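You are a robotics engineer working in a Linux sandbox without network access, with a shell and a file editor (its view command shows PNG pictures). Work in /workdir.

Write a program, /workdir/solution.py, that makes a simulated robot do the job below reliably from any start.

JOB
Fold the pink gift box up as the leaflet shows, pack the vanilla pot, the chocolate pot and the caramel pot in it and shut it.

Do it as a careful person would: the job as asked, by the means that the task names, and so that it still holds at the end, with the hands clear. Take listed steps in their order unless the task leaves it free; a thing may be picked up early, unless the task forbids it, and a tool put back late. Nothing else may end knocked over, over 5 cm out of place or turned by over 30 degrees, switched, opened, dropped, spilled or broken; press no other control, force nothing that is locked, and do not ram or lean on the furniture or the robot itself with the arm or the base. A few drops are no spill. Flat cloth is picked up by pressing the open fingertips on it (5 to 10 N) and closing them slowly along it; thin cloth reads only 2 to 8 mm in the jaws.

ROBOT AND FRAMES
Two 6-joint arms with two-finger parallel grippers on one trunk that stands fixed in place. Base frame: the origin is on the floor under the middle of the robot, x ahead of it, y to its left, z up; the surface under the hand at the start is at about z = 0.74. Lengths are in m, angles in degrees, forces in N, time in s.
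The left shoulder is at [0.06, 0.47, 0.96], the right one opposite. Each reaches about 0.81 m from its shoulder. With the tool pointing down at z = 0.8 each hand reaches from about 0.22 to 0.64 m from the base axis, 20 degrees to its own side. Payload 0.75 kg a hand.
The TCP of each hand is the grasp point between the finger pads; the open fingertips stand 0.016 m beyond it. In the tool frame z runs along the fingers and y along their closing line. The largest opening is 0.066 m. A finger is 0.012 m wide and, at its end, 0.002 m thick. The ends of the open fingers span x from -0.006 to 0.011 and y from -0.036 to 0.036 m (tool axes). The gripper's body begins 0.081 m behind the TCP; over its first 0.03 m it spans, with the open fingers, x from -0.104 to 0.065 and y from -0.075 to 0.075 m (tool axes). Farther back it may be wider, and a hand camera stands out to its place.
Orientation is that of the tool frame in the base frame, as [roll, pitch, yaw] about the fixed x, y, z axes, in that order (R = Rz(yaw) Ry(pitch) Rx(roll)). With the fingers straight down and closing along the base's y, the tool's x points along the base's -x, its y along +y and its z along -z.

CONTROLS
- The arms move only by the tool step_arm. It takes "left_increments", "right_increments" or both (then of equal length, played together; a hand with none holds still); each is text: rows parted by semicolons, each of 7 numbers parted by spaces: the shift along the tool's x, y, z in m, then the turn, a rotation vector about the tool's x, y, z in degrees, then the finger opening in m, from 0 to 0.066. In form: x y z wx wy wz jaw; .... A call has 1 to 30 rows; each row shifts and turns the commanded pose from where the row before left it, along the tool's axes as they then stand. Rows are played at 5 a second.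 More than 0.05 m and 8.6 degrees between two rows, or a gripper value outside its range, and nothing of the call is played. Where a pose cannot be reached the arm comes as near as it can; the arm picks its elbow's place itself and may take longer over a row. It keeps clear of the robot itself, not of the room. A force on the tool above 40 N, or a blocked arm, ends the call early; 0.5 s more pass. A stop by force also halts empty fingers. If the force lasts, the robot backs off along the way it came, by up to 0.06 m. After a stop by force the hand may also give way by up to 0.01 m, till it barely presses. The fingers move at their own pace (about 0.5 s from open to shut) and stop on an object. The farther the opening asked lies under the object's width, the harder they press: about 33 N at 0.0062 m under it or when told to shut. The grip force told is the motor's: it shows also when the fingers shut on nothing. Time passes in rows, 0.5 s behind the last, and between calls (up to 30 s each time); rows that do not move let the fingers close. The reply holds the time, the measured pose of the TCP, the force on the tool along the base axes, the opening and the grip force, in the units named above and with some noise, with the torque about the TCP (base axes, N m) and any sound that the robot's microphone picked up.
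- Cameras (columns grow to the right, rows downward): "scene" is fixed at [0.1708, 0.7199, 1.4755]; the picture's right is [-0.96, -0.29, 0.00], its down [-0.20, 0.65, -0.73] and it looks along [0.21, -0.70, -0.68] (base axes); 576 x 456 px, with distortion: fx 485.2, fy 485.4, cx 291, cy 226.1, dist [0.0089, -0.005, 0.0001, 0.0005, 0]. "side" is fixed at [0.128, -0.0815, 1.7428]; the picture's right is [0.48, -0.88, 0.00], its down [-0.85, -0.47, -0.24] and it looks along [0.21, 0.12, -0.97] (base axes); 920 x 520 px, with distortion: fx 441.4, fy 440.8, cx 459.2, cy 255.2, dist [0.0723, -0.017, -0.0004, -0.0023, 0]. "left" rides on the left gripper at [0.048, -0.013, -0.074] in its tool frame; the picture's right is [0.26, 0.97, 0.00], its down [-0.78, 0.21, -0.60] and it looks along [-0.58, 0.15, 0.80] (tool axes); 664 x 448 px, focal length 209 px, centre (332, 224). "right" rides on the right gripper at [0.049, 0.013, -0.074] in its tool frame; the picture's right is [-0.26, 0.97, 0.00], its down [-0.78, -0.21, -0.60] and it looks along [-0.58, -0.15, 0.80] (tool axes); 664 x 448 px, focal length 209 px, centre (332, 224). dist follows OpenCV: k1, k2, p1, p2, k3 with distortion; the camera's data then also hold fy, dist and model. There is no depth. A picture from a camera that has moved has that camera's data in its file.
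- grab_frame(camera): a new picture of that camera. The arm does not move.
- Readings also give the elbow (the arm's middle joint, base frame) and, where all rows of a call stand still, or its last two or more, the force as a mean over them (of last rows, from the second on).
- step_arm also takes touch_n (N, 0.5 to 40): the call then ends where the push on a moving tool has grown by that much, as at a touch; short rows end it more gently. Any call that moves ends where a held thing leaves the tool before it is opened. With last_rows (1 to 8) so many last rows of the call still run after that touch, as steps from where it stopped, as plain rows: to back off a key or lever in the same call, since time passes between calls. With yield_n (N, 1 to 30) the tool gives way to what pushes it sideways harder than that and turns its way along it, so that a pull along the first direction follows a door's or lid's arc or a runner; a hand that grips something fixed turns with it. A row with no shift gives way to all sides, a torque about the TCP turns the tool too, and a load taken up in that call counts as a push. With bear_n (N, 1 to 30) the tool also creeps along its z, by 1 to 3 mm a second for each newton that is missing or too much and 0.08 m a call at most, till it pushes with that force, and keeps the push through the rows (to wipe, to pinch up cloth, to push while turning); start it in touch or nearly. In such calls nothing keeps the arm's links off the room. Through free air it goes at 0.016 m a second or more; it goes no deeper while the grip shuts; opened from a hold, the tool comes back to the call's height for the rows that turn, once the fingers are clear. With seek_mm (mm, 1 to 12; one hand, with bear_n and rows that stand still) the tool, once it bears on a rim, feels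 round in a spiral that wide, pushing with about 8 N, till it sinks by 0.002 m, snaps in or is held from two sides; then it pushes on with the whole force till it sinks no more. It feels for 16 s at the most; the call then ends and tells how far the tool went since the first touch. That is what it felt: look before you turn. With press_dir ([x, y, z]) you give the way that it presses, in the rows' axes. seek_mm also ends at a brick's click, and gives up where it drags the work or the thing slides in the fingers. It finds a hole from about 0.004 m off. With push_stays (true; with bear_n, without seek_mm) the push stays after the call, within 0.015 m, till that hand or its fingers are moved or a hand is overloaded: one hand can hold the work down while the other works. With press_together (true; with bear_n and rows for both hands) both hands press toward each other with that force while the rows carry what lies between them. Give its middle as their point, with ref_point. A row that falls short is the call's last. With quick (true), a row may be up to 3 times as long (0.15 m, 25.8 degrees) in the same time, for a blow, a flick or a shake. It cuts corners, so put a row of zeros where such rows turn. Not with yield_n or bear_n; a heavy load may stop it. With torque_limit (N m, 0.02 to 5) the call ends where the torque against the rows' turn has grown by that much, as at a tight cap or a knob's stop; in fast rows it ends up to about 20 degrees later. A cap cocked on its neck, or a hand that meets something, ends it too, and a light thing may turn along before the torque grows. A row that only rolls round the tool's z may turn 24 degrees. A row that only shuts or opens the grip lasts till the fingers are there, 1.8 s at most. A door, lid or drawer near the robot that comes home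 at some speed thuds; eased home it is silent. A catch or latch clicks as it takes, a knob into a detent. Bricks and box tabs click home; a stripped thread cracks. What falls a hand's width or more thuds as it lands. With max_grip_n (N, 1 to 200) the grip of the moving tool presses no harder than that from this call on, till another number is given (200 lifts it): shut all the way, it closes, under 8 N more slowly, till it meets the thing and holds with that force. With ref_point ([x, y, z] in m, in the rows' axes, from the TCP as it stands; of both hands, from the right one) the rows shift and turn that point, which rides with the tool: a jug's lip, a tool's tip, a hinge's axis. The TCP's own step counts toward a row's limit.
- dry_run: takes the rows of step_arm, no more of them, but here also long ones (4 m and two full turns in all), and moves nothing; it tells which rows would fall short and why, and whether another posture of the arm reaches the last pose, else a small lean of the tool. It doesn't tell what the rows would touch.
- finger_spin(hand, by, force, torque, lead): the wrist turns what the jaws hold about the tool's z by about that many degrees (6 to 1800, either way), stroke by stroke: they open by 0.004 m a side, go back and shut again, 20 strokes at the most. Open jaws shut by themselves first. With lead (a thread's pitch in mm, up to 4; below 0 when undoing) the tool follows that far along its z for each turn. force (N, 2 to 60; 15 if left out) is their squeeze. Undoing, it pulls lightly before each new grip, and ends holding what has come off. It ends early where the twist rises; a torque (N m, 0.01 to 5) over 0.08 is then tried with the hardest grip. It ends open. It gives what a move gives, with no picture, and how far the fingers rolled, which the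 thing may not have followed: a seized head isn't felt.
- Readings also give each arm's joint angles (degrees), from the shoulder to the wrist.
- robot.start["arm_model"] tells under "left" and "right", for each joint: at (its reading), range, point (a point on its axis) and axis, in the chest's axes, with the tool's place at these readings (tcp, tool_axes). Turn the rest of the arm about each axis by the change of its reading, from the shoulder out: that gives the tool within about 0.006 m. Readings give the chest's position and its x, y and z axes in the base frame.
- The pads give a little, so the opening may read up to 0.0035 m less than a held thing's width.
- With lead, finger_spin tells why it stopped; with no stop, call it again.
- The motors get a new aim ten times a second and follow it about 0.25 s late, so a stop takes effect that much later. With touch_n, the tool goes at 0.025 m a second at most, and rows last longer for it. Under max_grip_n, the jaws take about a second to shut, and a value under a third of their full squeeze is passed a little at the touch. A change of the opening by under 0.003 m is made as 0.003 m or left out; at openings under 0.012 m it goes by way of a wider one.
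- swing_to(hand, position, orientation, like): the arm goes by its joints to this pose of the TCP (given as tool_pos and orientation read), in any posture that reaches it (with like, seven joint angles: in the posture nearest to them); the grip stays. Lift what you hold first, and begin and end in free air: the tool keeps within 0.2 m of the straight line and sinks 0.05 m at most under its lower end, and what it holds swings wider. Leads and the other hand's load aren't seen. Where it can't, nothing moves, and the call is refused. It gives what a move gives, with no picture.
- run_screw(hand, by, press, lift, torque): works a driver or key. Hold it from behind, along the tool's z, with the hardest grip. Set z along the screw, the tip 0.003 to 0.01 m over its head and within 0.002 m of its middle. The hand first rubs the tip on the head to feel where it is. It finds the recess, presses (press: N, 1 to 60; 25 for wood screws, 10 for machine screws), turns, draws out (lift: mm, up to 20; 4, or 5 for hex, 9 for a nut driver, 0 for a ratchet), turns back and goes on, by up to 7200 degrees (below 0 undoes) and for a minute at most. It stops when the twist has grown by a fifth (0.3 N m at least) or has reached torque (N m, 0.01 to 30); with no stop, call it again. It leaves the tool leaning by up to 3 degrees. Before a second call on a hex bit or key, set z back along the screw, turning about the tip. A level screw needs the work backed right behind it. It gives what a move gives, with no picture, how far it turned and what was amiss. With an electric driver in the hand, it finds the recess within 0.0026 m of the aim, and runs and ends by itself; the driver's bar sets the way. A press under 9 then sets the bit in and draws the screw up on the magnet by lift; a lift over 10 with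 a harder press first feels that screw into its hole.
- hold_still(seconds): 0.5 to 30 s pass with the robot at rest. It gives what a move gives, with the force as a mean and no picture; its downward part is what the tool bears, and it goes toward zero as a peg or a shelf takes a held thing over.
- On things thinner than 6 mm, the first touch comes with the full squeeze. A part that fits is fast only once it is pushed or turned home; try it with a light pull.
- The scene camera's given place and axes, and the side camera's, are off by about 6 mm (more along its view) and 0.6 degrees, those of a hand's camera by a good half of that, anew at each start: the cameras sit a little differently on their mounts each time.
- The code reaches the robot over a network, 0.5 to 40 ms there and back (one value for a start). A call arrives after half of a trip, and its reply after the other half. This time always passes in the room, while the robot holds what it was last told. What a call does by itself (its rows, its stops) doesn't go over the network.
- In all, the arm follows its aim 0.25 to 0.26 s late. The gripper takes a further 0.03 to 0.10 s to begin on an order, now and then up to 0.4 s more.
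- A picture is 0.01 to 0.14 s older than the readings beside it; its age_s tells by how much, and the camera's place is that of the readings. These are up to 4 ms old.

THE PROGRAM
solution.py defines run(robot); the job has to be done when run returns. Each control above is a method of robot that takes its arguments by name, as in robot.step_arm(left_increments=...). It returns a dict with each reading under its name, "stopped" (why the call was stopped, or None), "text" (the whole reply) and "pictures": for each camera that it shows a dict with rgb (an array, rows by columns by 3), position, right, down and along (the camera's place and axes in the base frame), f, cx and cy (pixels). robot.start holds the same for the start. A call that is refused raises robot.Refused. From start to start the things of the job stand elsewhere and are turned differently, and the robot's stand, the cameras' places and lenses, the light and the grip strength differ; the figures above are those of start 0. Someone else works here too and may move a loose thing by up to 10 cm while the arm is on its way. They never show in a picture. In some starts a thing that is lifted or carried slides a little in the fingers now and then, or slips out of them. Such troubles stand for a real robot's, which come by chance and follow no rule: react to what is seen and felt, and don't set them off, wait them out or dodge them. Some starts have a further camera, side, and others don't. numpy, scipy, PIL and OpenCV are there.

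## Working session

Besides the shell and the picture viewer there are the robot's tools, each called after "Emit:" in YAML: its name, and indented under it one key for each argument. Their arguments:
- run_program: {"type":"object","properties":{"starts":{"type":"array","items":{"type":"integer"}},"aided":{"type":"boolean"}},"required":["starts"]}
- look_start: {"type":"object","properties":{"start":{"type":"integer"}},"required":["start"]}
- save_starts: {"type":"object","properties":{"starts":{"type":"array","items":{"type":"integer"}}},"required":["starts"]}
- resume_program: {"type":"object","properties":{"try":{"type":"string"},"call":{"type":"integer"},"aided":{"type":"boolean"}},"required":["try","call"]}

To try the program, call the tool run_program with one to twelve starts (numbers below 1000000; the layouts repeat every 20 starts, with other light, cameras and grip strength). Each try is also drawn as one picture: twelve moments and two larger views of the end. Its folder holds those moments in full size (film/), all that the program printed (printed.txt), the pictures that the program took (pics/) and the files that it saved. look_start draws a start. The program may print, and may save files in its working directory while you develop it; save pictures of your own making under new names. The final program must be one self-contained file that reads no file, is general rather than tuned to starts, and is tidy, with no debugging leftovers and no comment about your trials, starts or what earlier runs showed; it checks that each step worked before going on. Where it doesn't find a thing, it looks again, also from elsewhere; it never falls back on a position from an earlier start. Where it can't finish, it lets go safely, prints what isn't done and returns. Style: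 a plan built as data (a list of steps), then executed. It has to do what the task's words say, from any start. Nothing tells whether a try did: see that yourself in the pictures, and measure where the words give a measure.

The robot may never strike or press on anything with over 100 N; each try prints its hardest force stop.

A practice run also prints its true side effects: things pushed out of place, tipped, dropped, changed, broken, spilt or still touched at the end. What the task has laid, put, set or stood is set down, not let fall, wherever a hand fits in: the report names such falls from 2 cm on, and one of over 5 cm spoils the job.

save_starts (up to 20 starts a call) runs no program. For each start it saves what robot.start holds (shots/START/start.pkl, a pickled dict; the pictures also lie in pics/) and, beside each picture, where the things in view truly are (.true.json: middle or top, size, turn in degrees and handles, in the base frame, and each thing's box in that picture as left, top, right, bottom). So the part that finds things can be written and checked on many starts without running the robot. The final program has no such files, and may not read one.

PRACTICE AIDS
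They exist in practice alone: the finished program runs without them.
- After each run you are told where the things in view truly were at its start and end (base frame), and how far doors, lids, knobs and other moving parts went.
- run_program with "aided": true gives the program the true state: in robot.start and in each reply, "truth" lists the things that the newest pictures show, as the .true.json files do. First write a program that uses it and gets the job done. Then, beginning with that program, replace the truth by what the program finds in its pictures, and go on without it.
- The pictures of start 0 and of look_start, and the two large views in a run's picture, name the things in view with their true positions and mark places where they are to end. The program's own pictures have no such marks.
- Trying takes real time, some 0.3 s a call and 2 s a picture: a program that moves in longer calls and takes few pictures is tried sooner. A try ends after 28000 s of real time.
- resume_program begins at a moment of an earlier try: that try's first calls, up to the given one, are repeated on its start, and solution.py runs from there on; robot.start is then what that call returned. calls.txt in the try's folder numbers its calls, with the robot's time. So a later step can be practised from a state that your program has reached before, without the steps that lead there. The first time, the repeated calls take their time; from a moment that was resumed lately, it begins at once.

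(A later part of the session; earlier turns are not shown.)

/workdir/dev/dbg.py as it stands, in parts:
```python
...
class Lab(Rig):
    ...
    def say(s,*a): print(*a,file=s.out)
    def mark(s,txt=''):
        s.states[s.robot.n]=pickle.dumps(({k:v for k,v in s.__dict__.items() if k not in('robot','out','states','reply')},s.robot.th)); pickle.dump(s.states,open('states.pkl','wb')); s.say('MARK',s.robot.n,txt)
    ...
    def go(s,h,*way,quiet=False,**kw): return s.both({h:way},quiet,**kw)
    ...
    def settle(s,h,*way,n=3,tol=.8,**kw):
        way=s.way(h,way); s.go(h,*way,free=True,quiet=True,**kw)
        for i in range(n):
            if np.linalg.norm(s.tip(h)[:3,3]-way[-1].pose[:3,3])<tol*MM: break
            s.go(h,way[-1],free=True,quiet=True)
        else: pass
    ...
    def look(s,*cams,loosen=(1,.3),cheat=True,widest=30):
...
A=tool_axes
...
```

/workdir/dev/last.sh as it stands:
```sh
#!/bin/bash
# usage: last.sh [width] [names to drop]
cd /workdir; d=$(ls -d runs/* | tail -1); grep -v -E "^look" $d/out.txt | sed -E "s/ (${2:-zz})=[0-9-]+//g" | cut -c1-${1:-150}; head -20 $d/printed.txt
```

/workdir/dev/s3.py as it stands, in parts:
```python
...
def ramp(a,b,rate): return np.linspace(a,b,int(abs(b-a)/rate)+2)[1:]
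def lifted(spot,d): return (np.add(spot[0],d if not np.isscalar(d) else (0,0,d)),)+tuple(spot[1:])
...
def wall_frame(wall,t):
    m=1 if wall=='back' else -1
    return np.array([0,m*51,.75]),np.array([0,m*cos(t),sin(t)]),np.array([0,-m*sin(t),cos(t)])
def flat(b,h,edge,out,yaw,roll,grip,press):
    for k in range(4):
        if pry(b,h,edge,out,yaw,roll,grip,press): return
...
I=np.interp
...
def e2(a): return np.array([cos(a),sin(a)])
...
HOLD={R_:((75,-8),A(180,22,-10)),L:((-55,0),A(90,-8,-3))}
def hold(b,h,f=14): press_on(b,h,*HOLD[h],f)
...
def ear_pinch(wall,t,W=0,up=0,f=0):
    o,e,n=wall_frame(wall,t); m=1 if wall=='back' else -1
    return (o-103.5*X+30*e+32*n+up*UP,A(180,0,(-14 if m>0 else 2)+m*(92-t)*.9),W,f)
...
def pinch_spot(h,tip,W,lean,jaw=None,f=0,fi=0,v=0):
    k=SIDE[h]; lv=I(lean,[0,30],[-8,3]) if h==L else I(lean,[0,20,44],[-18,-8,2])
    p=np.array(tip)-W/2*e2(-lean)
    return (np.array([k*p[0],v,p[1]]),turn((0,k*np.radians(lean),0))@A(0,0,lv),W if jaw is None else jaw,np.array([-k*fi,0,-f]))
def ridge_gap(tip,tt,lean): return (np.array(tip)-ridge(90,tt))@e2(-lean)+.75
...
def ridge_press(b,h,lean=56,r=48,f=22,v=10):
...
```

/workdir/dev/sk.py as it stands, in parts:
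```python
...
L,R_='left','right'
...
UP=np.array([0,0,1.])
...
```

```bash
cd /workdir; dev/last.sh 170 'li|lo|lt|lw|lbe|lfe'
```

```text
246 r 92,10,67 e 1.3,-0.1,-0.2 F -1,0,2 j49.6/0 | 343,126,741 -90 t0 rbe=89 rfe=89 ri=79 ro=88 rt=27
247 r 102,10,54 e -1.9,-1.1,0.6 F -1,-1,2 j13.3/0 | 333,133,741 -96 t0 rbe=89 rfe=89 ri=79 ro=88 rt=27
248 r 102,10,52 e -0.9,-0.9,0.1 F 0,-0,7 j14.3/3 | 333,133,741 -96 t0 rbe=89 rfe=89 ri=90 ro=86 rt=39
249 r 102,10,51 e -1.0,-0.8,-0.5 F 0,-1,11 j15.0/5 | 333,133,741 -96 t0 rbe=89 rfe=89 ri=90 ro=86 rt=45
250 r 102,10,50 e -1.0,-0.4,-0.2 F -2,0,15 j15.3/8 | 333,133,741 -96 t0 rbe=89 rfe=89 ri=83 ro=85 rt=50
251 r 102,10,49 e -0.9,-0.4,0.5 F -3,2,18 j15.6/8 | 333,133,741 -96 t0 rbe=89 rfe=89 ri=82 ro=85 rt=51
252 r 102,10,48 e -0.6,-0.4,0.9 F -1,-0,22 j16.0/10 | 333,133,741 -96 t0 rbe=89 rfe=89 ri=74 ro=85 rt=56
253 r 102,10,47 e 0.0,-0.6,1.2 F 1,-3,29 j17.3/11 | 333,133,741 -96 t0 rbe=89 rfe=89 ri=66 ro=84 rt=61
MARK 253 
```

```bash
cd /workdir; cat >> dev/s3.py <<'E'
def ear_to_floor(b,f=16):
    S=lambda *a,**k:ear_pinch('back',*a,**k)
    b.go(L,S(93),S(90,10),S(90,24),S(90,24,80))
    b.go(L,([-70,0,140],HOLD[L][1],66),far=True,free=True); b.look(L,loosen=(3,2)); hold(b,L,f)
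def raise_outer(b,h,to=52,lean=46,r=44,v=0,W=54):
    S=lambda *a,**k:pinch_spot(h,*a,v=v,**k)
    O=lambda to,g=0:S(np.array([105.8,.75])+r*e2(to)+(1+g)*e2(to-90),W,lean)
    b.go(h,lifted(O(to,10),60),far=True,free=True); b.look(h,loosen=(2,1))
    b.go(h,O(to,10),free=True)
    b.go(h,*[O(t) for t in ramp(to,90,8)],step=.006,free=True)
    b.look(h,loosen=(1,1)); b.mark()
E
cat > solution.py <<'E'
import sys; sys.path.insert(0,'/workdir/dev')
from s3 import *
def run(robot):
    b=Lab(robot,('063',240)); h=R_
    ear_to_floor(b); b.mark()
    raise_outer(b,h)
    ridge_press(b,h,v=0)
E
```

```text
(no output)
```

Emit:
resume_program:
  try: "063_start6"
  call: 240
  aided: true

```text
start 6: the program ran to its end; ended at 555 s after 20 calls; force stops 0; side effects: gift box is still touched; gift box right side is still touched; gift box right roll is still touched; gift box right inner is still touched; picture: runs/068_start6/film.png
truly, at the start (base frame, m): pink gift box middle [0.35, 0.163, 0.741], turned -108.0 degrees; vanilla pot middle [0.341, -0.184, 0.771], turned -87.0 degrees; pink gift box inside top [0.354, 0.161, 0.742], turned -108.0 degrees; chocolate pot middle [0.428, -0.161, 0.771], turned -75.0 degrees; caramel pot middle [0.515, -0.138, 0.771], turned -63.0 degrees; pink gift box front wall middle [0.275, 0.187, 0.741], turned to 0.0 degrees (shut 90.0, open 0.0); pink gift box back wall middle [0.425, 0.138, 0.741], turned to -0.0 degrees (shut 90.0, open 0.0); pink gift box right outer wall middle [0.308, 0.035, 0.741], turned to -0.0 degrees (shut 90.0, open 0.0); pink gift box right front ear middle [0.237, 0.068, 0.741], turned to -0.0 degrees (shut 90.0, open 0.0); pink gift box right back ear middle [0.384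, 0.019, 0.741], turned to 0.0 degrees (shut 90.0, open 0.0); pink gift box right wall top middle [0.299, 0.007, 0.741], turned to -0.0 degrees (shut 90.0, open 0.0); pot board middle [0.428, -0.161, 0.745], turned -75.0 degrees; pink gift box right inner wall middle [0.289, -0.022, 0.741], turned to -0.0 degrees (shut 90.0, open 0.0); pink gift box lid middle [0.499, 0.113, 0.741], turned to -0.0 degrees (shut 90.0, open 0.0); pink gift box left outer wall middle [0.392, 0.29, 0.741], turned to -0.0 degrees (shut 90.0, open 0.0); pink gift box right lid wing middle [0.463, 0.001, 0.741], turned to 0.0 degrees (shut 90.0, open 0.0)
truly, at the end (base frame, m): pink gift box middle [0.343, 0.124, 0.741], turned -89.0 degrees; vanilla pot middle [0.341, -0.184, 0.771], turned -87.0 degrees; pink gift box inside top [0.347, 0.124, 0.742], turned -89.0 degrees; chocolate pot middle [0.428, -0.161, 0.771], turned -75.0 degrees; caramel pot middle [0.515, -0.138, 0.771], turned -63.0 degrees; pink gift box right wall top middle [0.344, 0.019, 0.798], turned to 72.9 degrees (shut 90.0, open 0.0); pink gift box right outer wall middle [0.344, 0.018, 0.769], turned to 88.6 degrees (shut 90.0, open 0.0); pink gift box right inner wall middle [0.344, 0.035, 0.775], turned to 79.5 degrees (shut 90.0, open 0.0); pink gift box right back ear middle [0.378, 0.021, 0.771], turned to 89.2 degrees (shut 90.0, open 0.0); pink gift box right front ear middle [0.314, 0.02, 0.769], turned to 89.3 degrees (shut 90.0, open 0.0); pink gift box left front ear middle [0.311, 0.23, 0.769], turned to 83.7 degrees (shut 90.0, open 0.0); pink gift box left back ear middle [0.375, 0.23, 0.771], turned to 84.3 degrees (shut 90.0, open 0.0); pink gift box left outer wall middle [0.341, 0.258, 0.741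], turned to 0.7 degrees (shut 90.0, open 0.0); pink gift box front wall middle [0.29, 0.123, 0.769], turned to 85.6 degrees (shut 90.0, open 0.0); pink gift box back wall middle [0.399, 0.125, 0.769], turned to 80.5 degrees (shut 90.0, open 0.0); pink gift box right lid wing middle [0.439, 0.007, 0.834], turned to 0.1 degrees (shut 90.0, open 0.0)
truly, parts that move: pink gift box front wall turns from 90 (shut) to 0 (open) degrees: 0 at the start, 0 to 86.4 on the way, 85.6 at the end; pink gift box back wall turns from 90 (shut) to 0 (open) degrees: -0 at the start, -0 to 80.5 on the way, 80.5 at the end; pink gift box right outer wall turns from 90 (shut) to 0 (open) degrees: -0 at the start, -0 to 90.5 on the way, 88.6 at the end; pink gift box right front ear turns from 90 (shut) to 0 (open) degrees: -0 at the start, -0 to 91 on the way, 89.3 at the end; pink gift box right back ear turns from 90 (shut) to 0 (open) degrees: 0 at the start, 0 to 89.9 on the way, 89.2 at the end; pink gift box right wall top turns from 90 (shut) to 0 (open) degrees: -0 at the start, -0 to 72.9 on the way, 72.9 at the end; pink gift box right inner wall turns from 90 (shut) to 0 (open) degrees: -0 at the start, -0 to 128.1 on the way, 79.5 at the end; pink gift box lid turns from 90 (shut) to 0 (open) degrees: -0 at the start, -33.1 to -0 on the way, -33.1 at the end
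```

```bash
cd /workdir; dev/last.sh 170 'li|lo|lt|lw|lbe|lfe'
```

```text
241 l -104,19,111 e 0.9,1.7,4.9 F -1,1,-4 j24.1/0 | 343,124,741 -89 t0 L=-33 rbe=87 rfe=88 ri=79 ro=52 rt=27
243 l -70,0,140 e 1.9,0.8,6.5 F 0,0,-3 j65.6/0 | 343,124,741 -89 t0 F=86 L=-33 rbe=87 rfe=88 ri=79 ro=52 rt=27
247 l -55,0,1 e -0.8,-2.5,-0.5 F -1,-1,21 j0.0/22 | 343,124,741 -89 t0 B=80 F=86 rfe=88 ri=79 ro=52 rt=27
MARK 247 
248 r 123,0,108 e 2.3,3.9,-0.6 F -6,6,-4 j55.8/0 | 343,124,741 -89 t0 B=80 F=86 rfe=88 ri=79 ro=52 rt=27
250 r 123,0,48 e -0.4,-0.1,-1.9 F 4,-4,3 j55.8/0 | 343,124,741 -89 t0 B=80 F=86 rfe=88 ri=79 ro=52 rt=27
251 r 88,0,64 e 0.9,2.3,-0.4 F 5,-5,2 j55.8/1 | 343,124,741 -89 t0 B=80 F=86 rfe=89 ri=79 ro=87 rt=27
MARK 252 
253 r 92,0,67 e -0.3,-1.4,-0.2 F -0,0,2 j49.6/1 | 343,124,741 -89 t0 B=80 F=86 rfe=90 ri=79 ro=90 rt=27
254 r 102,0,54 e 0.8,0.3,1.0 F -1,1,2 j12.9/0 | 343,124,741 -89 t0 B=80 F=86 rfe=89 ri=79 ro=89 rt=27
255 r 102,0,52 e -0.6,0.1,0.5 F 5,-3,8 j13.6/2 | 343,124,741 -89 t0 B=80 F=86 rfe=90 ri=90 ro=90 rt=34
256 r 102,0,51 e -1.1,0.4,-0.4 F 0,1,9 j14.6/5 | 343,124,741 -89 t0 B=80 F=86 rfe=91 ri=94 ro=90 rt=47
257 r 102,0,50 e -0.3,0.4,-0.8 F 0,1,12 j15.3/7 | 343,124,741 -89 t0 B=80 F=86 rfe=89 ri=95 ro=90 rt=58
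258 r 102,0,49 e 0.3,0.4,-0.8 F -2,0,17 j15.6/8 | 343,124,741 -89 t0 B=80 F=86 rfe=89 ri=84 ro=89 rt=69
259 r 102,0,48 e 0.2,0.3,-0.3 F 0,-2,20 j16.3/10 | 343,124,741 -89 t0 B=80 F=86 rfe=89 ri=81 ro=89 rt=72
260 r 102,0,47 e -0.3,0.3,-0.2 F -0,0,26 j17.0/12 | 343,124,741 -89 t0 B=80 F=86 rfe=89 ri=80 ro=89 rt=73
MARK 260 
```

```bash
cd /workdir; cat >> dev/s3.py <<'E'
def squeeze_roll(b,h,lean=56,r=44,f=14,v=0):
    S=lambda *a,**k:pinch_spot(h,*a,v=v,**k)
    tip=np.array([106.3,r+.75-1])
    b.go(h,*[S(tip,ridge_gap(tip,85,lean),lean,0,f+6)]*4,max_grip_n=200)
    for a in (48,40,32,24,16,8,2,-4):
        b.go(h,S(tip,ridge_gap(tip,90,a),a,0,f),swing=2)
    b.mark(); b.look(h)
E
cat > solution.py <<'E'
import sys; sys.path.insert(0,'/workdir/dev')
from s3 import *
def run(robot):
    b=Lab(robot,('068',260)); h=R_
    squeeze_roll(b,h)
E
```

```text
(no output)
```

Emit:
resume_program:
  try: "068_start6"
  call: 260
  aided: true

```text
start 6: the program ran to its end; ended at 569 s after 10 calls; force stops 0; side effects: gift box is still touched; gift box right side is still touched; gift box right inner is still touched; picture: runs/069_start6/film.png
truly, at the start (base frame, m): pink gift box middle [0.35, 0.163, 0.741], turned -108.0 degrees; vanilla pot middle [0.341, -0.184, 0.771], turned -87.0 degrees; pink gift box inside top [0.354, 0.161, 0.742], turned -108.0 degrees; chocolate pot middle [0.428, -0.161, 0.771], turned -75.0 degrees; caramel pot middle [0.515, -0.138, 0.771], turned -63.0 degrees; pink gift box front wall middle [0.275, 0.187, 0.741], turned to 0.0 degrees (shut 90.0, open 0.0); pink gift box back wall middle [0.425, 0.138, 0.741], turned to -0.0 degrees (shut 90.0, open 0.0); pink gift box right outer wall middle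 [0.308, 0.035, 0.741], turned to -0.0 degrees (shut 90.0, open 0.0); pink gift box right front ear middle [0.237, 0.068, 0.741], turned to -0.0 degrees (shut 90.0, open 0.0); pink gift box right back ear middle [0.384, 0.019, 0.741], turned to 0.0 degrees (shut 90.0, open 0.0); pink gift box right wall top middle [0.299, 0.007, 0.741], turned to -0.0 degrees (shut 90.0, open 0.0); pot board middle [0.428, -0.161, 0.745], turned -75.0 degrees; pink gift box right inner wall middle [0.289, -0.022, 0.741], turned to -0.0 degrees (shut 90.0, open 0.0); pink gift box lid middle [0.499, 0.113, 0.741], turned to -0.0 degrees (shut 90.0, open 0.0); pink gift box left outer wall middle [0.392, 0.29, 0.741], turned to -0.0 degrees (shut 90.0, open 0.0); pink gift box right lid wing middle [0.463, 0.001, 0.741], turned to 0.0 degrees (shut 90.0, open 0.0)
truly, at the end (base frame, m): pink gift box middle [0.343, 0.124, 0.741], turned -89.0 degrees; vanilla pot middle [0.341, -0.184, 0.771], turned -87.0 degrees; pink gift box inside top [0.347, 0.124, 0.742], turned -89.0 degrees; chocolate pot middle [0.428, -0.161, 0.771], turned -75.0 degrees; caramel pot middle [0.515, -0.138, 0.771], turned -63.0 degrees; pink gift box right wall top middle [0.345, 0.022, 0.798], turned to 75.4 degrees (shut 90.0, open 0.0); pink gift box right inner wall middle [0.345, 0.027, 0.771], turned to 97.1 degrees (shut 90.0, open 0.0); pink gift box right outer wall middle [0.345, 0.019, 0.769], turned to 90.7 degrees (shut 90.0, open 0.0); pink gift box right front ear middle [0.314, 0.022, 0.769], turned to 93.3 degrees (shut 90.0, open 0.0); pink gift box right back ear middle [0.377, 0.023, 0.77], turned to 93.0 degrees (shut 90.0, open 0.0); pink gift box left front ear middle [0.311, 0.23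, 0.769], turned to 83.7 degrees (shut 90.0, open 0.0); pink gift box left back ear middle [0.375, 0.23, 0.77], turned to 84.3 degrees (shut 90.0, open 0.0); pink gift box left outer wall middle [0.341, 0.258, 0.741], turned to 0.7 degrees (shut 90.0, open 0.0); pink gift box front wall middle [0.29, 0.124, 0.769], turned to 85.5 degrees (shut 90.0, open 0.0); pink gift box back wall middle [0.398, 0.125, 0.769], turned to 82.0 degrees (shut 90.0, open 0.0); pink gift box right lid wing middle [0.437, 0.007, 0.835], turned to 0.1 degrees (shut 90.0, open 0.0)
truly, parts that move: pink gift box front wall turns from 90 (shut) to 0 (open) degrees: 0 at the start, 0 to 86.4 on the way, 85.5 at the end; pink gift box back wall turns from 90 (shut) to 0 (open) degrees: -0 at the start, -0 to 82 on the way, 82 at the end; pink gift box right outer wall turns from 90 (shut) to 0 (open) degrees: -0 at the start, -0 to 90.7 on the way, 90.7 at the end; pink gift box right front ear turns from 90 (shut) to 0 (open) degrees: -0 at the start, -0 to 93.3 on the way, 93.3 at the end; pink gift box right back ear turns from 90 (shut) to 0 (open) degrees: 0 at the start, 0 to 93 on the way, 93 at the end; pink gift box right wall top turns from 90 (shut) to 0 (open) degrees: -0 at the start, -0 to 77.1 on the way, 75.4 at the end; pink gift box right inner wall turns from 90 (shut) to 0 (open) degrees: -0 at the start, -0 to 128.1 on the way, 97.1 at the end; pink gift box lid turns from 90 (shut) to 0 (open) degrees: -0 at the start, -33.1 to -0 on the way, -33.1 at the end
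```

```bash
cd /workdir; dev/last.sh 170 'li|lo|lt|lw|lbe|lfe'
```

```text
261 r 102,-0,50 e -0.3,0.3,-2.4 F -3,2,24 j16.0/29 | 343,124,741 -89 t0 B=81 F=86 rbe=89 rfe=89 ri=75 ro=88 rt=73
262 r 102,0,49 e 0.5,0.2,0.2 F 2,-1,8 j12.9/24 | 343,124,741 -89 t0 B=81 F=86 rbe=89 rfe=89 ri=80 ro=89 rt=73
263 r 101,0,48 e 1.2,0.4,1.3 F 4,-2,12 j10.9/19 | 343,124,741 -89 t0 B=81 F=86 rbe=89 rfe=89 ri=87 ro=89 rt=74
264 r 101,0,47 e -0.2,0.8,1.6 F 7,-5,21 j9.9/28 | 343,124,741 -89 t0 B=81 F=86 rbe=93 rfe=90 ri=94 ro=90 rt=75
265 r 101,0,46 e 0.1,0.9,2.1 F 8,-6,21 j8.8/28 | 343,124,741 -89 t0 B=82 F=86 rbe=92 rfe=90 ri=96 ro=90 rt=76
266 r 102,0,45 e 0.4,1.0,2.6 F 11,-6,22 j7.8/28 | 343,124,741 -89 t0 B=82 F=86 rbe=92 rfe=90 ri=95 ro=90 rt=77
267 r 102,0,44 e -0.1,1.4,3.0 F 10,-6,21 j6.8/28 | 343,124,741 -89 t0 B=82 F=86 rbe=92 rfe=90 ri=96 ro=90 rt=76
268 r 103,0,44 e -0.5,1.6,3.2 F 11,-6,22 j6.5/28 | 343,124,741 -89 t0 B=82 F=86 rbe=93 rfe=93 ri=97 ro=91 rt=76
269 r 104,0,44 e -1.1,1.7,3.1 F 12,-6,21 j7.1/28 | 343,124,741 -89 t0 B=82 F=86 rbe=93 rfe=93 ri=97 ro=91 rt=75
MARK 269 
```

```bash
cd /workdir; ls runs/069*/pics runs/069*/film; python - <<'E'
import cv2,glob,numpy as np
f=sorted(glob.glob('/workdir/runs/069*/pics/*right.png'))[-1]
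i=cv2.rotate(cv2.imread(f),cv2.ROTATE_180); i=np.clip((i/255.)**.6*255,0,255).astype(np.uint8)
cv2.imwrite('/workdir/dev/t.png',cv2.resize(i[120:448,130:560],None,fx=2.2,fy=2.2,interpolation=cv2.INTER_CUBIC))
E
```

```text
runs/069_start6/film:
00_518s.png
01_518s.png
02_518s.png
03_546s.png
04_546s.png
05_546s.png
06_546s.png
07_546s.png
08_546s.png
09_569s.png
10_569s.png
11_569s.png

runs/069_start6/pics:
327_right.json
327_right.png
```

View /workdir/dev/t.png

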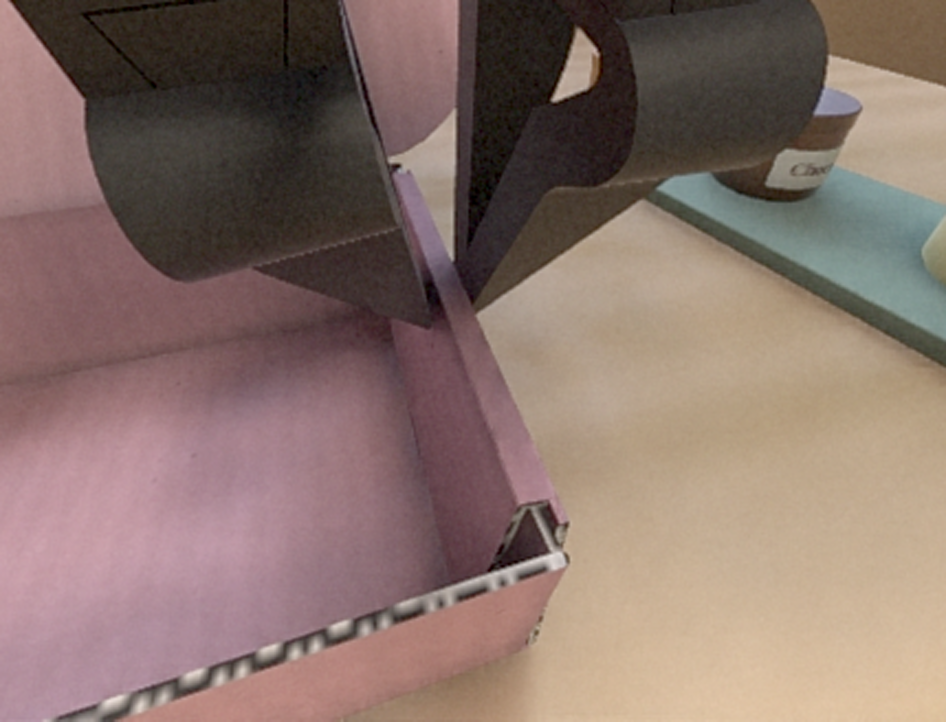

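```bash
cd /workdir; cat > solution.py <<'E'
import sys; sys.path.insert(0,'/workdir/dev')
from s3 import *
def run(robot):
    b=Lab(robot,('069',269)); h=R_
    S=lambda w,a,f,j=0:pinch_spot(h,(106.3,w),6,a,j,f)
    b.go(h,*[S(44,0,16)]*5,max_grip_n=14)
    for w in (42,38,32,26,20,14): b.go(h,S(w,0,20),step=.002)
    b.go(h,*[S(14,0,10)]*5,max_grip_n=200)
    b.mark()
    b.go(h,S(14,0,0),S(14,0,0,12),S(14,0,0,12),pinch_spot(h,(116,14),26,0),pinch_spot(h,(116,100),26,0)); b.look(h)
E
```

```text
(no output)
```

Emit:
resume_program:
  try: "069_start6"
  call: 269
  aided: true

```text
start 6: the program ran to its end; ended at 583 s after 10 calls; force stops 0; side effects: gift box is still touched; picture: runs/070_start6/film.png
truly, at the start (base frame, m): pink gift box middle [0.35, 0.163, 0.741], turned -108.0 degrees; vanilla pot middle [0.341, -0.184, 0.771], turned -87.0 degrees; pink gift box inside top [0.354, 0.161, 0.742], turned -108.0 degrees; chocolate pot middle [0.428, -0.161, 0.771], turned -75.0 degrees; caramel pot middle [0.515, -0.138, 0.771], turned -63.0 degrees; pink gift box front wall middle [0.275, 0.187, 0.741], turned to 0.0 degrees (shut 90.0, open 0.0); pink gift box back wall middle [0.425, 0.138, 0.741], turned to -0.0 degrees (shut 90.0, open 0.0); pink gift box right outer wall middle [0.308, 0.035, 0.741], turned to -0.0 degrees (shut 90.0, open 0.0); pink gift box right front ear middle [0.237, 0.068, 0.741], turned to -0.0 degrees (shut 90.0, open 0.0); pink gift box right back ear middle [0.384, 0.019, 0.741], turned to 0.0 degrees (shut 90.0, open 0.0); pink gift box right wall top middle [0.299, 0.007, 0.741], turned to -0.0 degrees (shut 90.0, open 0.0); pot board middle [0.428, -0.161, 0.745], turned -75.0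 degrees; pink gift box right inner wall middle [0.289, -0.022, 0.741], turned to -0.0 degrees (shut 90.0, open 0.0); pink gift box lid middle [0.499, 0.113, 0.741], turned to -0.0 degrees (shut 90.0, open 0.0); pink gift box left outer wall middle [0.392, 0.29, 0.741], turned to -0.0 degrees (shut 90.0, open 0.0); pink gift box right lid wing middle [0.463, 0.001, 0.741], turned to 0.0 degrees (shut 90.0, open 0.0)
truly, at the end (base frame, m): pink gift box middle [0.343, 0.124, 0.741], turned -89.0 degrees; vanilla pot middle [0.341, -0.184, 0.771], turned -87.0 degrees; pink gift box inside top [0.347, 0.124, 0.742], turned -89.0 degrees; chocolate pot middle [0.428, -0.161, 0.771], turned -75.0 degrees; caramel pot middle [0.515, -0.138, 0.771], turned -63.0 degrees; pink gift box left front ear middle [0.311, 0.23, 0.769], turned to 83.7 degrees (shut 90.0, open 0.0); pink gift box left back ear middle [0.375, 0.23, 0.771], turned to 84.3 degrees (shut 90.0, open 0.0); pink gift box right inner wall middle [0.345, 0.01, 0.797], turned to 70.4 degrees (shut 90.0, open 0.0); pink gift box left outer wall middle [0.341, 0.258, 0.741], turned to 0.6 degrees (shut 90.0, open 0.0); pink gift box front wall middle [0.29, 0.123, 0.769], turned to 85.5 degrees (shut 90.0, open 0.0); pink gift box right wall top middle [0.345, -0.016, 0.788], turned to 41.7 degrees (shut 90.0, open 0.0); pink gift box back wall middle [0.399, 0.125, 0.769], turned to 80.4 degrees (shut 90.0, open 0.0); pink gift box right front ear middle [0.313, 0.02, 0.769], turned to 88.1 degrees (shut 90.0, open 0.0); pink gift box right back ear middle [0.378, 0.02, 0.771], turned to 85.7 degrees (shut 90.0, open 0.0); pink gift box right outer wall middle [0.345, 0.001, 0.763], turned to 52.0 degrees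 (shut 90.0, open 0.0); pink gift box right lid wing middle [0.44, 0.007, 0.834], turned to 0.1 degrees (shut 90.0, open 0.0)
truly, parts that move: pink gift box front wall turns from 90 (shut) to 0 (open) degrees: 0 at the start, 0 to 85.6 on the way, 85.5 at the end; pink gift box back wall turns from 90 (shut) to 0 (open) degrees: -0 at the start, -0 to 82.8 on the way, 80.4 at the end; pink gift box right outer wall turns from 90 (shut) to 0 (open) degrees: -0 at the start, -0 to 90.7 on the way, 52 at the end; pink gift box right front ear turns from 90 (shut) to 0 (open) degrees: -0 at the start, -0 to 93.3 on the way, 88.1 at the end; pink gift box right back ear turns from 90 (shut) to 0 (open) degrees: 0 at the start, 0 to 93 on the way, 85.7 at the end; pink gift box right wall top turns from 90 (shut) to 0 (open) degrees: -0 at the start, -0 to 83.4 on the way, 41.7 at the end; pink gift box right inner wall turns from 90 (shut) to 0 (open) degrees: -0 at the start, -0 to 104.5 on the way, 70.4 at the end; pink gift box lid turns from 90 (shut) to 0 (open) degrees: -0 at the start, -0 to -0 on the way, -0 at the end
```

```bash
cd /workdir; dev/last.sh 170 'li|lo|lt|lw|lbe|lfe'
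```

```text
270 r 103,0,44 e 0.5,1.0,-4.0 F -3,1,18 j5.8/14 | 343,124,741 -89 t0 B=82 F=86 rbe=89 rfe=89 ri=104 ro=90 rt=76
271 r 103,0,42 e 0.7,0.8,-4.2 F -2,1,21 j6.5/15 | 343,124,741 -89 t0 B=82 F=86 rbe=89 rfe=89 ri=104 ro=90 rt=76
272 r 103,0,38 e 1.1,0.2,-5.4 F -2,1,20 j6.1/15 | 343,124,741 -89 t0 B=82 F=86 rbe=89 rfe=89 ri=103 ro=90 rt=77
273 r 103,0,32 e 0.8,-0.6,-5.5 F -5,3,20 j6.1/14 | 343,124,741 -89 t0 B=82 F=86 rbe=89 rfe=89 ri=102 ro=90 rt=78
274 r 103,0,26 e 0.8,-1.1,-5.8 F -2,1,20 j6.1/14 | 343,124,741 -89 t0 B=82 F=86 rbe=89 rfe=89 ri=101 ro=90 rt=80
275 r 103,0,20 e 0.9,-1.4,-6.8 F 1,-0,19 j6.1/14 | 343,124,741 -89 t0 B=83 F=86 rbe=89 rfe=89 ri=99 ro=90 rt=82
276 r 103,0,14 e 0.8,-1.8,-7.1 F -0,-1,19 j6.1/14 | 343,124,741 -89 t0 B=83 F=86 rbe=89 rfe=89 ri=97 ro=90 rt=83
277 r 103,0,14 e 0.7,-2.0,-7.6 F -3,1,9 j5.4/28 | 343,124,741 -89 t0 B=83 F=86 rbe=90 rfe=90 ri=98 ro=90 rt=83
MARK 277 
278 r 103,0,100 e -2.3,0.7,0.9 F -0,-0,-4 j25.5/0 | 343,124,741 -89 t0 B=80 F=86 rbe=86 rfe=88 ri=70 ro=52 rt=42
```

```bash
cd /workdir; ls runs/070*/pics; python - <<'E'
import cv2,glob,numpy as np
ims=[]
for f in (sorted(glob.glob('/workdir/runs/070*/pics/*right.png'))[-1],'/workdir/runs/065_start6/pics/331_right.png'):
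    i=cv2.rotate(cv2.imread(f),cv2.ROTATE_180); i=np.clip((i/255.)**.6*255,0,255).astype(np.uint8)
    ims.append(cv2.resize(i[248:448,170:420],None,fx=3,fy=3,interpolation=cv2.INTER_CUBIC))
cv2.imwrite('/workdir/dev/t.png',np.hstack(ims)); print(cv2.imread('/workdir/dev/flat.png').shape)
E
```

```text
338_right.json
338_right.png
(1560, 1880, 3)
```

View /workdir/dev/t.png

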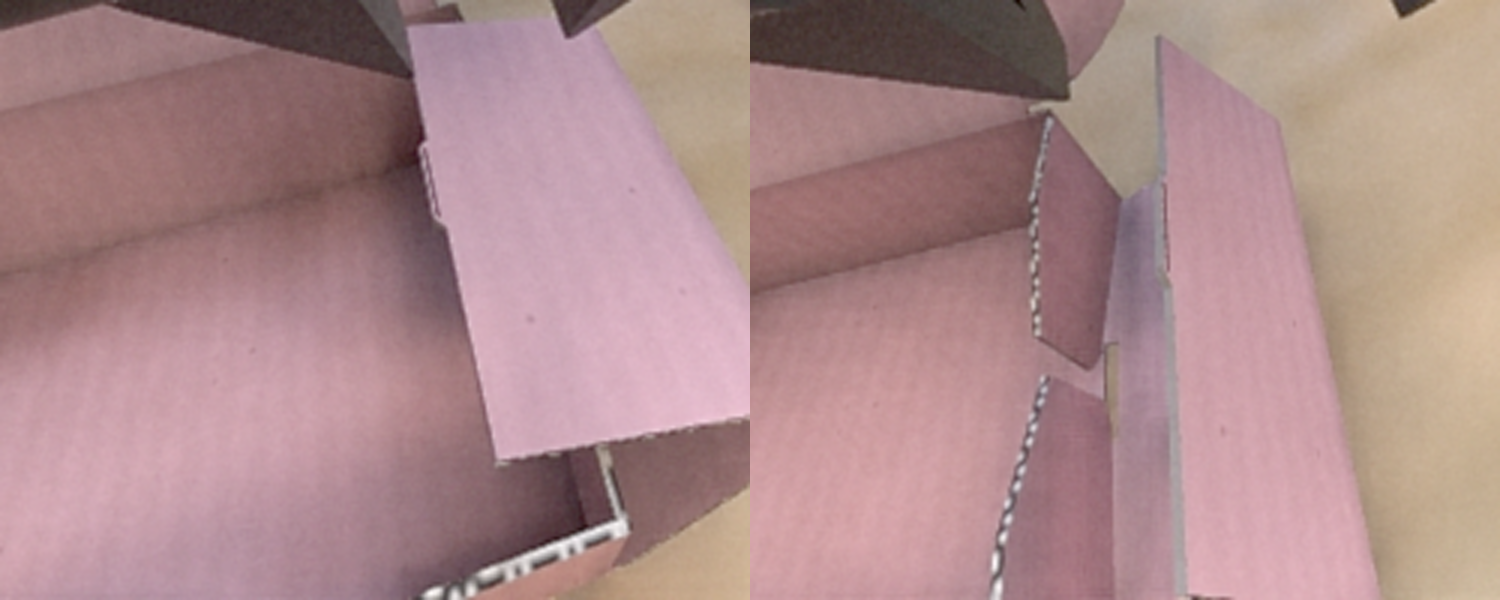

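View /workdir/dev/flat.png

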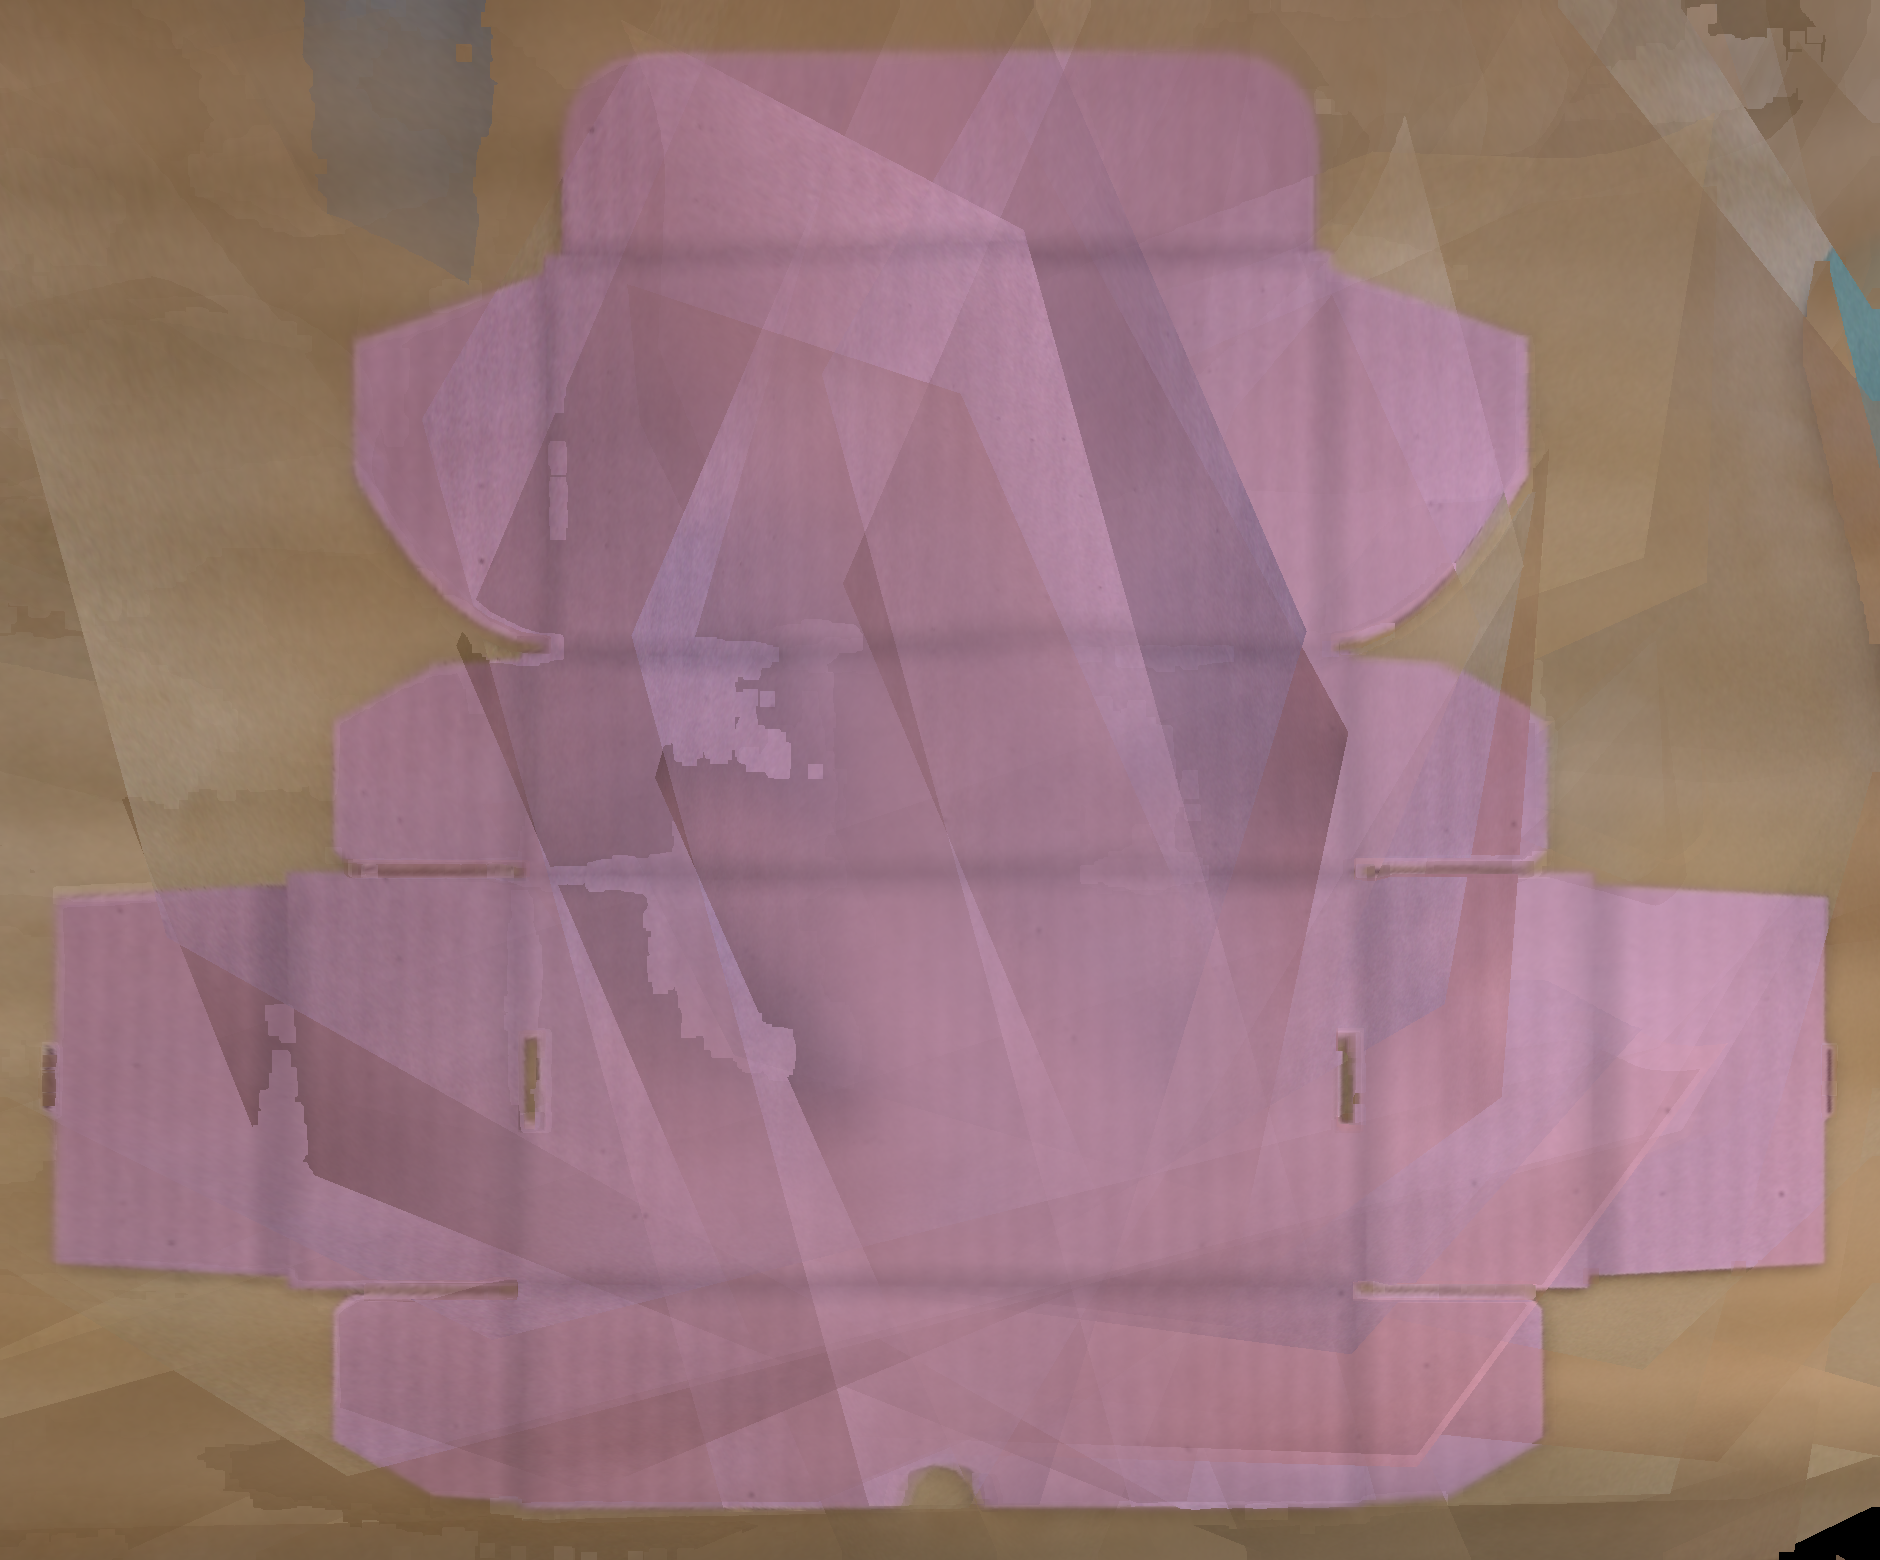

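```bash
cd /workdir; cat > solution.py <<'E'
import sys; sys.path.insert(0,'/workdir/dev')
from s3 import *
def run(robot):
    b=Lab(robot,('069',269)); h=R_
    S=lambda w,a,f,j=0,o=106.3:pinch_spot(h,(o,w),6,a,j,f)
    b.go(h,*[S(44,0,16)]*5,max_grip_n=14)
    for w in (42,38,32,26,20): b.go(h,S(w,0,20),step=.002); b.say(b.reply['text'][-150:])
    b.say(b.reply['text']); b.say(list(b.reply))
    for t in b.reply['truth']:
        if 'right' in t['name']: b.say(t)
    b.mark()
E
```

```text
(no output)
```

Emit:
resume_program:
  try: "069_start6"
  call: 269
  aided: true

```text
start 6: the program ran to its end; ended at 577 s after 6 calls; force stops 0; side effects: gift box is still touched; gift box right side is still touched; gift box right inner is still touched; picture: runs/071_start6/film.png
truly, at the start (base frame, m): pink gift box middle [0.35, 0.163, 0.741], turned -108.0 degrees; vanilla pot middle [0.341, -0.184, 0.771], turned -87.0 degrees; pink gift box inside top [0.354, 0.161, 0.742], turned -108.0 degrees; chocolate pot middle [0.428, -0.161, 0.771], turned -75.0 degrees; caramel pot middle [0.515, -0.138, 0.771], turned -63.0 degrees; pink gift box front wall middle [0.275, 0.187, 0.741], turned to 0.0 degrees (shut 90.0, open 0.0); pink gift box back wall middle [0.425, 0.138, 0.741], turned to -0.0 degrees (shut 90.0, open 0.0); pink gift box right outer wall middle [0.308, 0.035, 0.741], turned to -0.0 degrees (shut 90.0, open 0.0); pink gift box right front ear middle [0.237, 0.068, 0.741], turned to -0.0 degrees (shut 90.0, open 0.0); pink gift box right back ear middle [0.384, 0.019, 0.741], turned to 0.0 degrees (shut 90.0, open 0.0); pink gift box right wall top middle [0.299, 0.007, 0.741], turned to -0.0 degrees (shut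 90.0, open 0.0); pot board middle [0.428, -0.161, 0.745], turned -75.0 degrees; pink gift box right inner wall middle [0.289, -0.022, 0.741], turned to -0.0 degrees (shut 90.0, open 0.0); pink gift box lid middle [0.499, 0.113, 0.741], turned to -0.0 degrees (shut 90.0, open 0.0); pink gift box left outer wall middle [0.392, 0.29, 0.741], turned to -0.0 degrees (shut 90.0, open 0.0); pink gift box right lid wing middle [0.463, 0.001, 0.741], turned to 0.0 degrees (shut 90.0, open 0.0)
truly, at the end (base frame, m): pink gift box middle [0.343, 0.124, 0.741], turned -89.0 degrees; vanilla pot middle [0.341, -0.184, 0.771], turned -87.0 degrees; pink gift box inside top [0.347, 0.124, 0.742], turned -89.0 degrees; chocolate pot middle [0.428, -0.161, 0.771], turned -75.0 degrees; caramel pot middle [0.515, -0.138, 0.771], turned -63.0 degrees; pink gift box right inner wall middle [0.345, 0.023, 0.77], turned to 98.9 degrees (shut 90.0, open 0.0); pink gift box right outer wall middle [0.345, 0.018, 0.769], turned to 89.7 degrees (shut 90.0, open 0.0); pink gift box right wall top middle [0.345, 0.021, 0.797], turned to 81.5 degrees (shut 90.0, open 0.0); pink gift box right front ear middle [0.314, 0.02, 0.769], turned to 89.4 degrees (shut 90.0, open 0.0); pink gift box left front ear middle [0.311, 0.23, 0.769], turned to 83.7 degrees (shut 90.0, open 0.0); pink gift box left back ear middle [0.374, 0.23, 0.77], turned to 84.3 degrees (shut 90.0, open 0.0); pink gift box left outer wall middle [0.341, 0.258, 0.741], turned to 0.6 degrees (shut 90.0, open 0.0); pink gift box front wall middle [0.29, 0.123, 0.769], turned to 85.5 degrees (shut 90.0, open 0.0); pink gift box back wall middle [0.398, 0.125, 0.769], turned to 82.6 degrees (shut 90.0, open 0.0); pink gift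 box left wall top middle [0.341, 0.288, 0.742], turned to 0.7 degrees (shut 90.0, open 0.0); pink gift box right lid wing middle [0.436, 0.007, 0.835], turned to 0.1 degrees (shut 90.0, open 0.0)
truly, parts that move: pink gift box front wall turns from 90 (shut) to 0 (open) degrees: 0 at the start, 0 to 85.5 on the way, 85.5 at the end; pink gift box back wall turns from 90 (shut) to 0 (open) degrees: -0 at the start, -0 to 82.6 on the way, 82.6 at the end; pink gift box right outer wall turns from 90 (shut) to 0 (open) degrees: -0 at the start, -0 to 90.7 on the way, 89.7 at the end; pink gift box right front ear turns from 90 (shut) to 0 (open) degrees: -0 at the start, -0 to 93.3 on the way, 89.4 at the end; pink gift box right back ear turns from 90 (shut) to 0 (open) degrees: 0 at the start, 0 to 0 on the way, 0 at the end; pink gift box right wall top turns from 90 (shut) to 0 (open) degrees: -0 at the start, -0 to 81.5 on the way, 81.5 at the end; pink gift box right inner wall turns from 90 (shut) to 0 (open) degrees: -0 at the start, -0 to 104.5 on the way, 98.9 at the end; pink gift box lid turns from 90 (shut) to 0 (open) degrees: -0 at the start, -0 to -0 on the way, -0 at the end
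```

```bash
cd /workdir; dev/last.sh 420 | tail -32
```

```text
chest axes: [[1.0, 0.0, 0.0004], [0.0, 1.0, 0.0001], [-0.0004, -0.0001, 1.0]]
275 r 103,0,20 e 0.9,-1.4,-6.9 F 1,-0,20 j6.1/14 | 343,124,741 -89 t0 B=83 F=86 lbe=84 lfe=84 lo=1 lt=1 rfe=89 ri=99 ro=90 rt=82
e tool's z of: [90.0, -250.0]
chest position: [-0.0006, -0.0001, 0.9601]
chest axes: [[1.0, 0.0, 0.0004], [0.0, 1.0, 0.0001], [-0.0004, -0.0001, 1.0]]
clock: 577.4
left_tool_pos: [0.3392, 0.18, 0.7599]
left_orientation: [-176.8, -9.9, -87.2]
left_wrist_force: [-0.6, 0.5, 22.4]
left_torque: [0.08, -0.02, -0.03]
left_gripper_width: 0.0
left_grasp_force: 21.8
left_joint angles: [43.9, 27.6, 0.0, 116.1, 9.8, 27.2, 128.6]
left_elbow: [0.1981, 0.337, 1.198]
right_tool_pos: [0.3429, 0.0132, 0.7698]
right_orientation: [178.9, 14.9, 174.3]
right_wrist_force: [-0.1, -1.2, 19.5]
right_torque: [-0.12, 0.04, -0.02]
right_gripper_width: 0.0061
right_grasp_force: 13.9
right_joint angles: [64.5, 51.2, 0.0, 66.4, -16.2, 57.2, 78.2]
right_elbow: [0.1771, -0.225, 1.1019]
right joints allow a turn about the tool's z of: [90.0, -250.0]
chest position: [-0.0006, -0.0001, 0.9601]
chest axes: [[1.0, 0.0, 0.0004], [0.0, 1.0, 0.0001], [-0.0004, -0.0001, 1.0]]
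['stopped', 'text', 'clock', 'left_tool_pos', 'left_orientation', 'left_wrist_force', 'left_torque', 'left_gripper_width', 'left_grasp_force', 'left_joint angles', 'left_elbow', 'right_tool_pos', 'right_orientation', 'right_wrist_force', 'right_torque', 'right_gripper_width', 'right_grasp_force', 'right_joint angles', 'right_elbow', "right joints allow a turn about the tool's z of", 'chest position', 'chest axes', 't
{'name': 'pink gift box right inner wall', 'centre': [0.345, 0.023, 0.77], 'handles': [[0.345, 0.023, 0.75]], 'moves': 'turns', 'axis': [-1.0, -0.01, 0.0], 'pivot': [0.345, 0.023, 0.798], 'now': 98.9, 'shut_open': [90.0, 0.0]}
{'name': 'pink gift box right outer wall', 'centre': [0.345, 0.018, 0.769], 'moves': 'turns', 'axis': [-1.0, -0.01, 0.0], 'pivot': [0.345, 0.018, 0.741], 'now': 89.7, 'shut_open': [90.0, 0.0]}
{'name': 'pink gift box right wall top', 'centre': [0.345, 0.021, 0.797], 'moves': 'turns', 'axis': [-1.0, -0.01, 0.0], 'pivot': [0.345, 0.018, 0.797], 'now': 81.5, 'shut_open': [90.0, 0.0]}
{'name': 'pink gift box right front ear', 'centre': [0.314, 0.02, 0.769], 'handles': [[0.331, 0.02, 0.766]], 'moves': 'turns', 'axis': [-0.08, 0.0, 1.0], 'pivot': [0.291, 0.02, 0.769], 'now': 89.4, 'shut_open': [90.0, 0.0]}
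{'name': 'pink gift box right lid wing', 'centre': [0.436, 0.007, 0.835], 'handles': [[0.443, -0.012, 0.843]], 'moves': 'turns', 'axis': [-0.65, -0.01, -0.76], 'pivot': [0.434, 0.028, 0.834], 'now': 0.1, 'shut_open': [90.0, 0.0]}
MARK 275 
```

```bash
cd /workdir; cat >> dev/s3.py <<'E'
def deep_pinch(t,W=0,up=0,f=0,r=33,s=2.6):
    o,e,n=wall_frame('back',t)
    return (o-103.5*X+s*e+r*n+up*UP,A(180,0,-14+(92-t)*.9),W,f)
def stand_deep(b,t=80,top=92,f=16):
    S=deep_pinch
    b.go(L,S(t,66,100),far=True,free=True,quiet=True); b.look(L,loosen=(2,1))
    b.settle(L,S(t,30,60),S(t,30,20),S(t,30),n=1)
    b.go(L,*[S(t,W) for W in (15,5,0,0)],max_grip_n=200)
    b.go(L,*[S(a,0,0,I(a,[t,top],[0,4])) for a in ramp(t,top,2)])
    b.go(L,S(top,0,0,f))
E
cat > solution.py <<'E'
import sys; sys.path.insert(0,'/workdir/dev')
from s3 import *
def run(robot):
    b=Lab(robot,('063',240)); h=R_
    S=lambda *a,**k:ear_pinch('back',*a,**k)
    b.go(L,S(93),S(90,10),S(90,24),S(90,24,80))
    stand_deep(b); b.mark()
    raise_outer(b,h,v=10)
    ridge_press(b,h,v=10)
    squeeze_roll(b,h,v=10)
E
```

```text
(no output)
```

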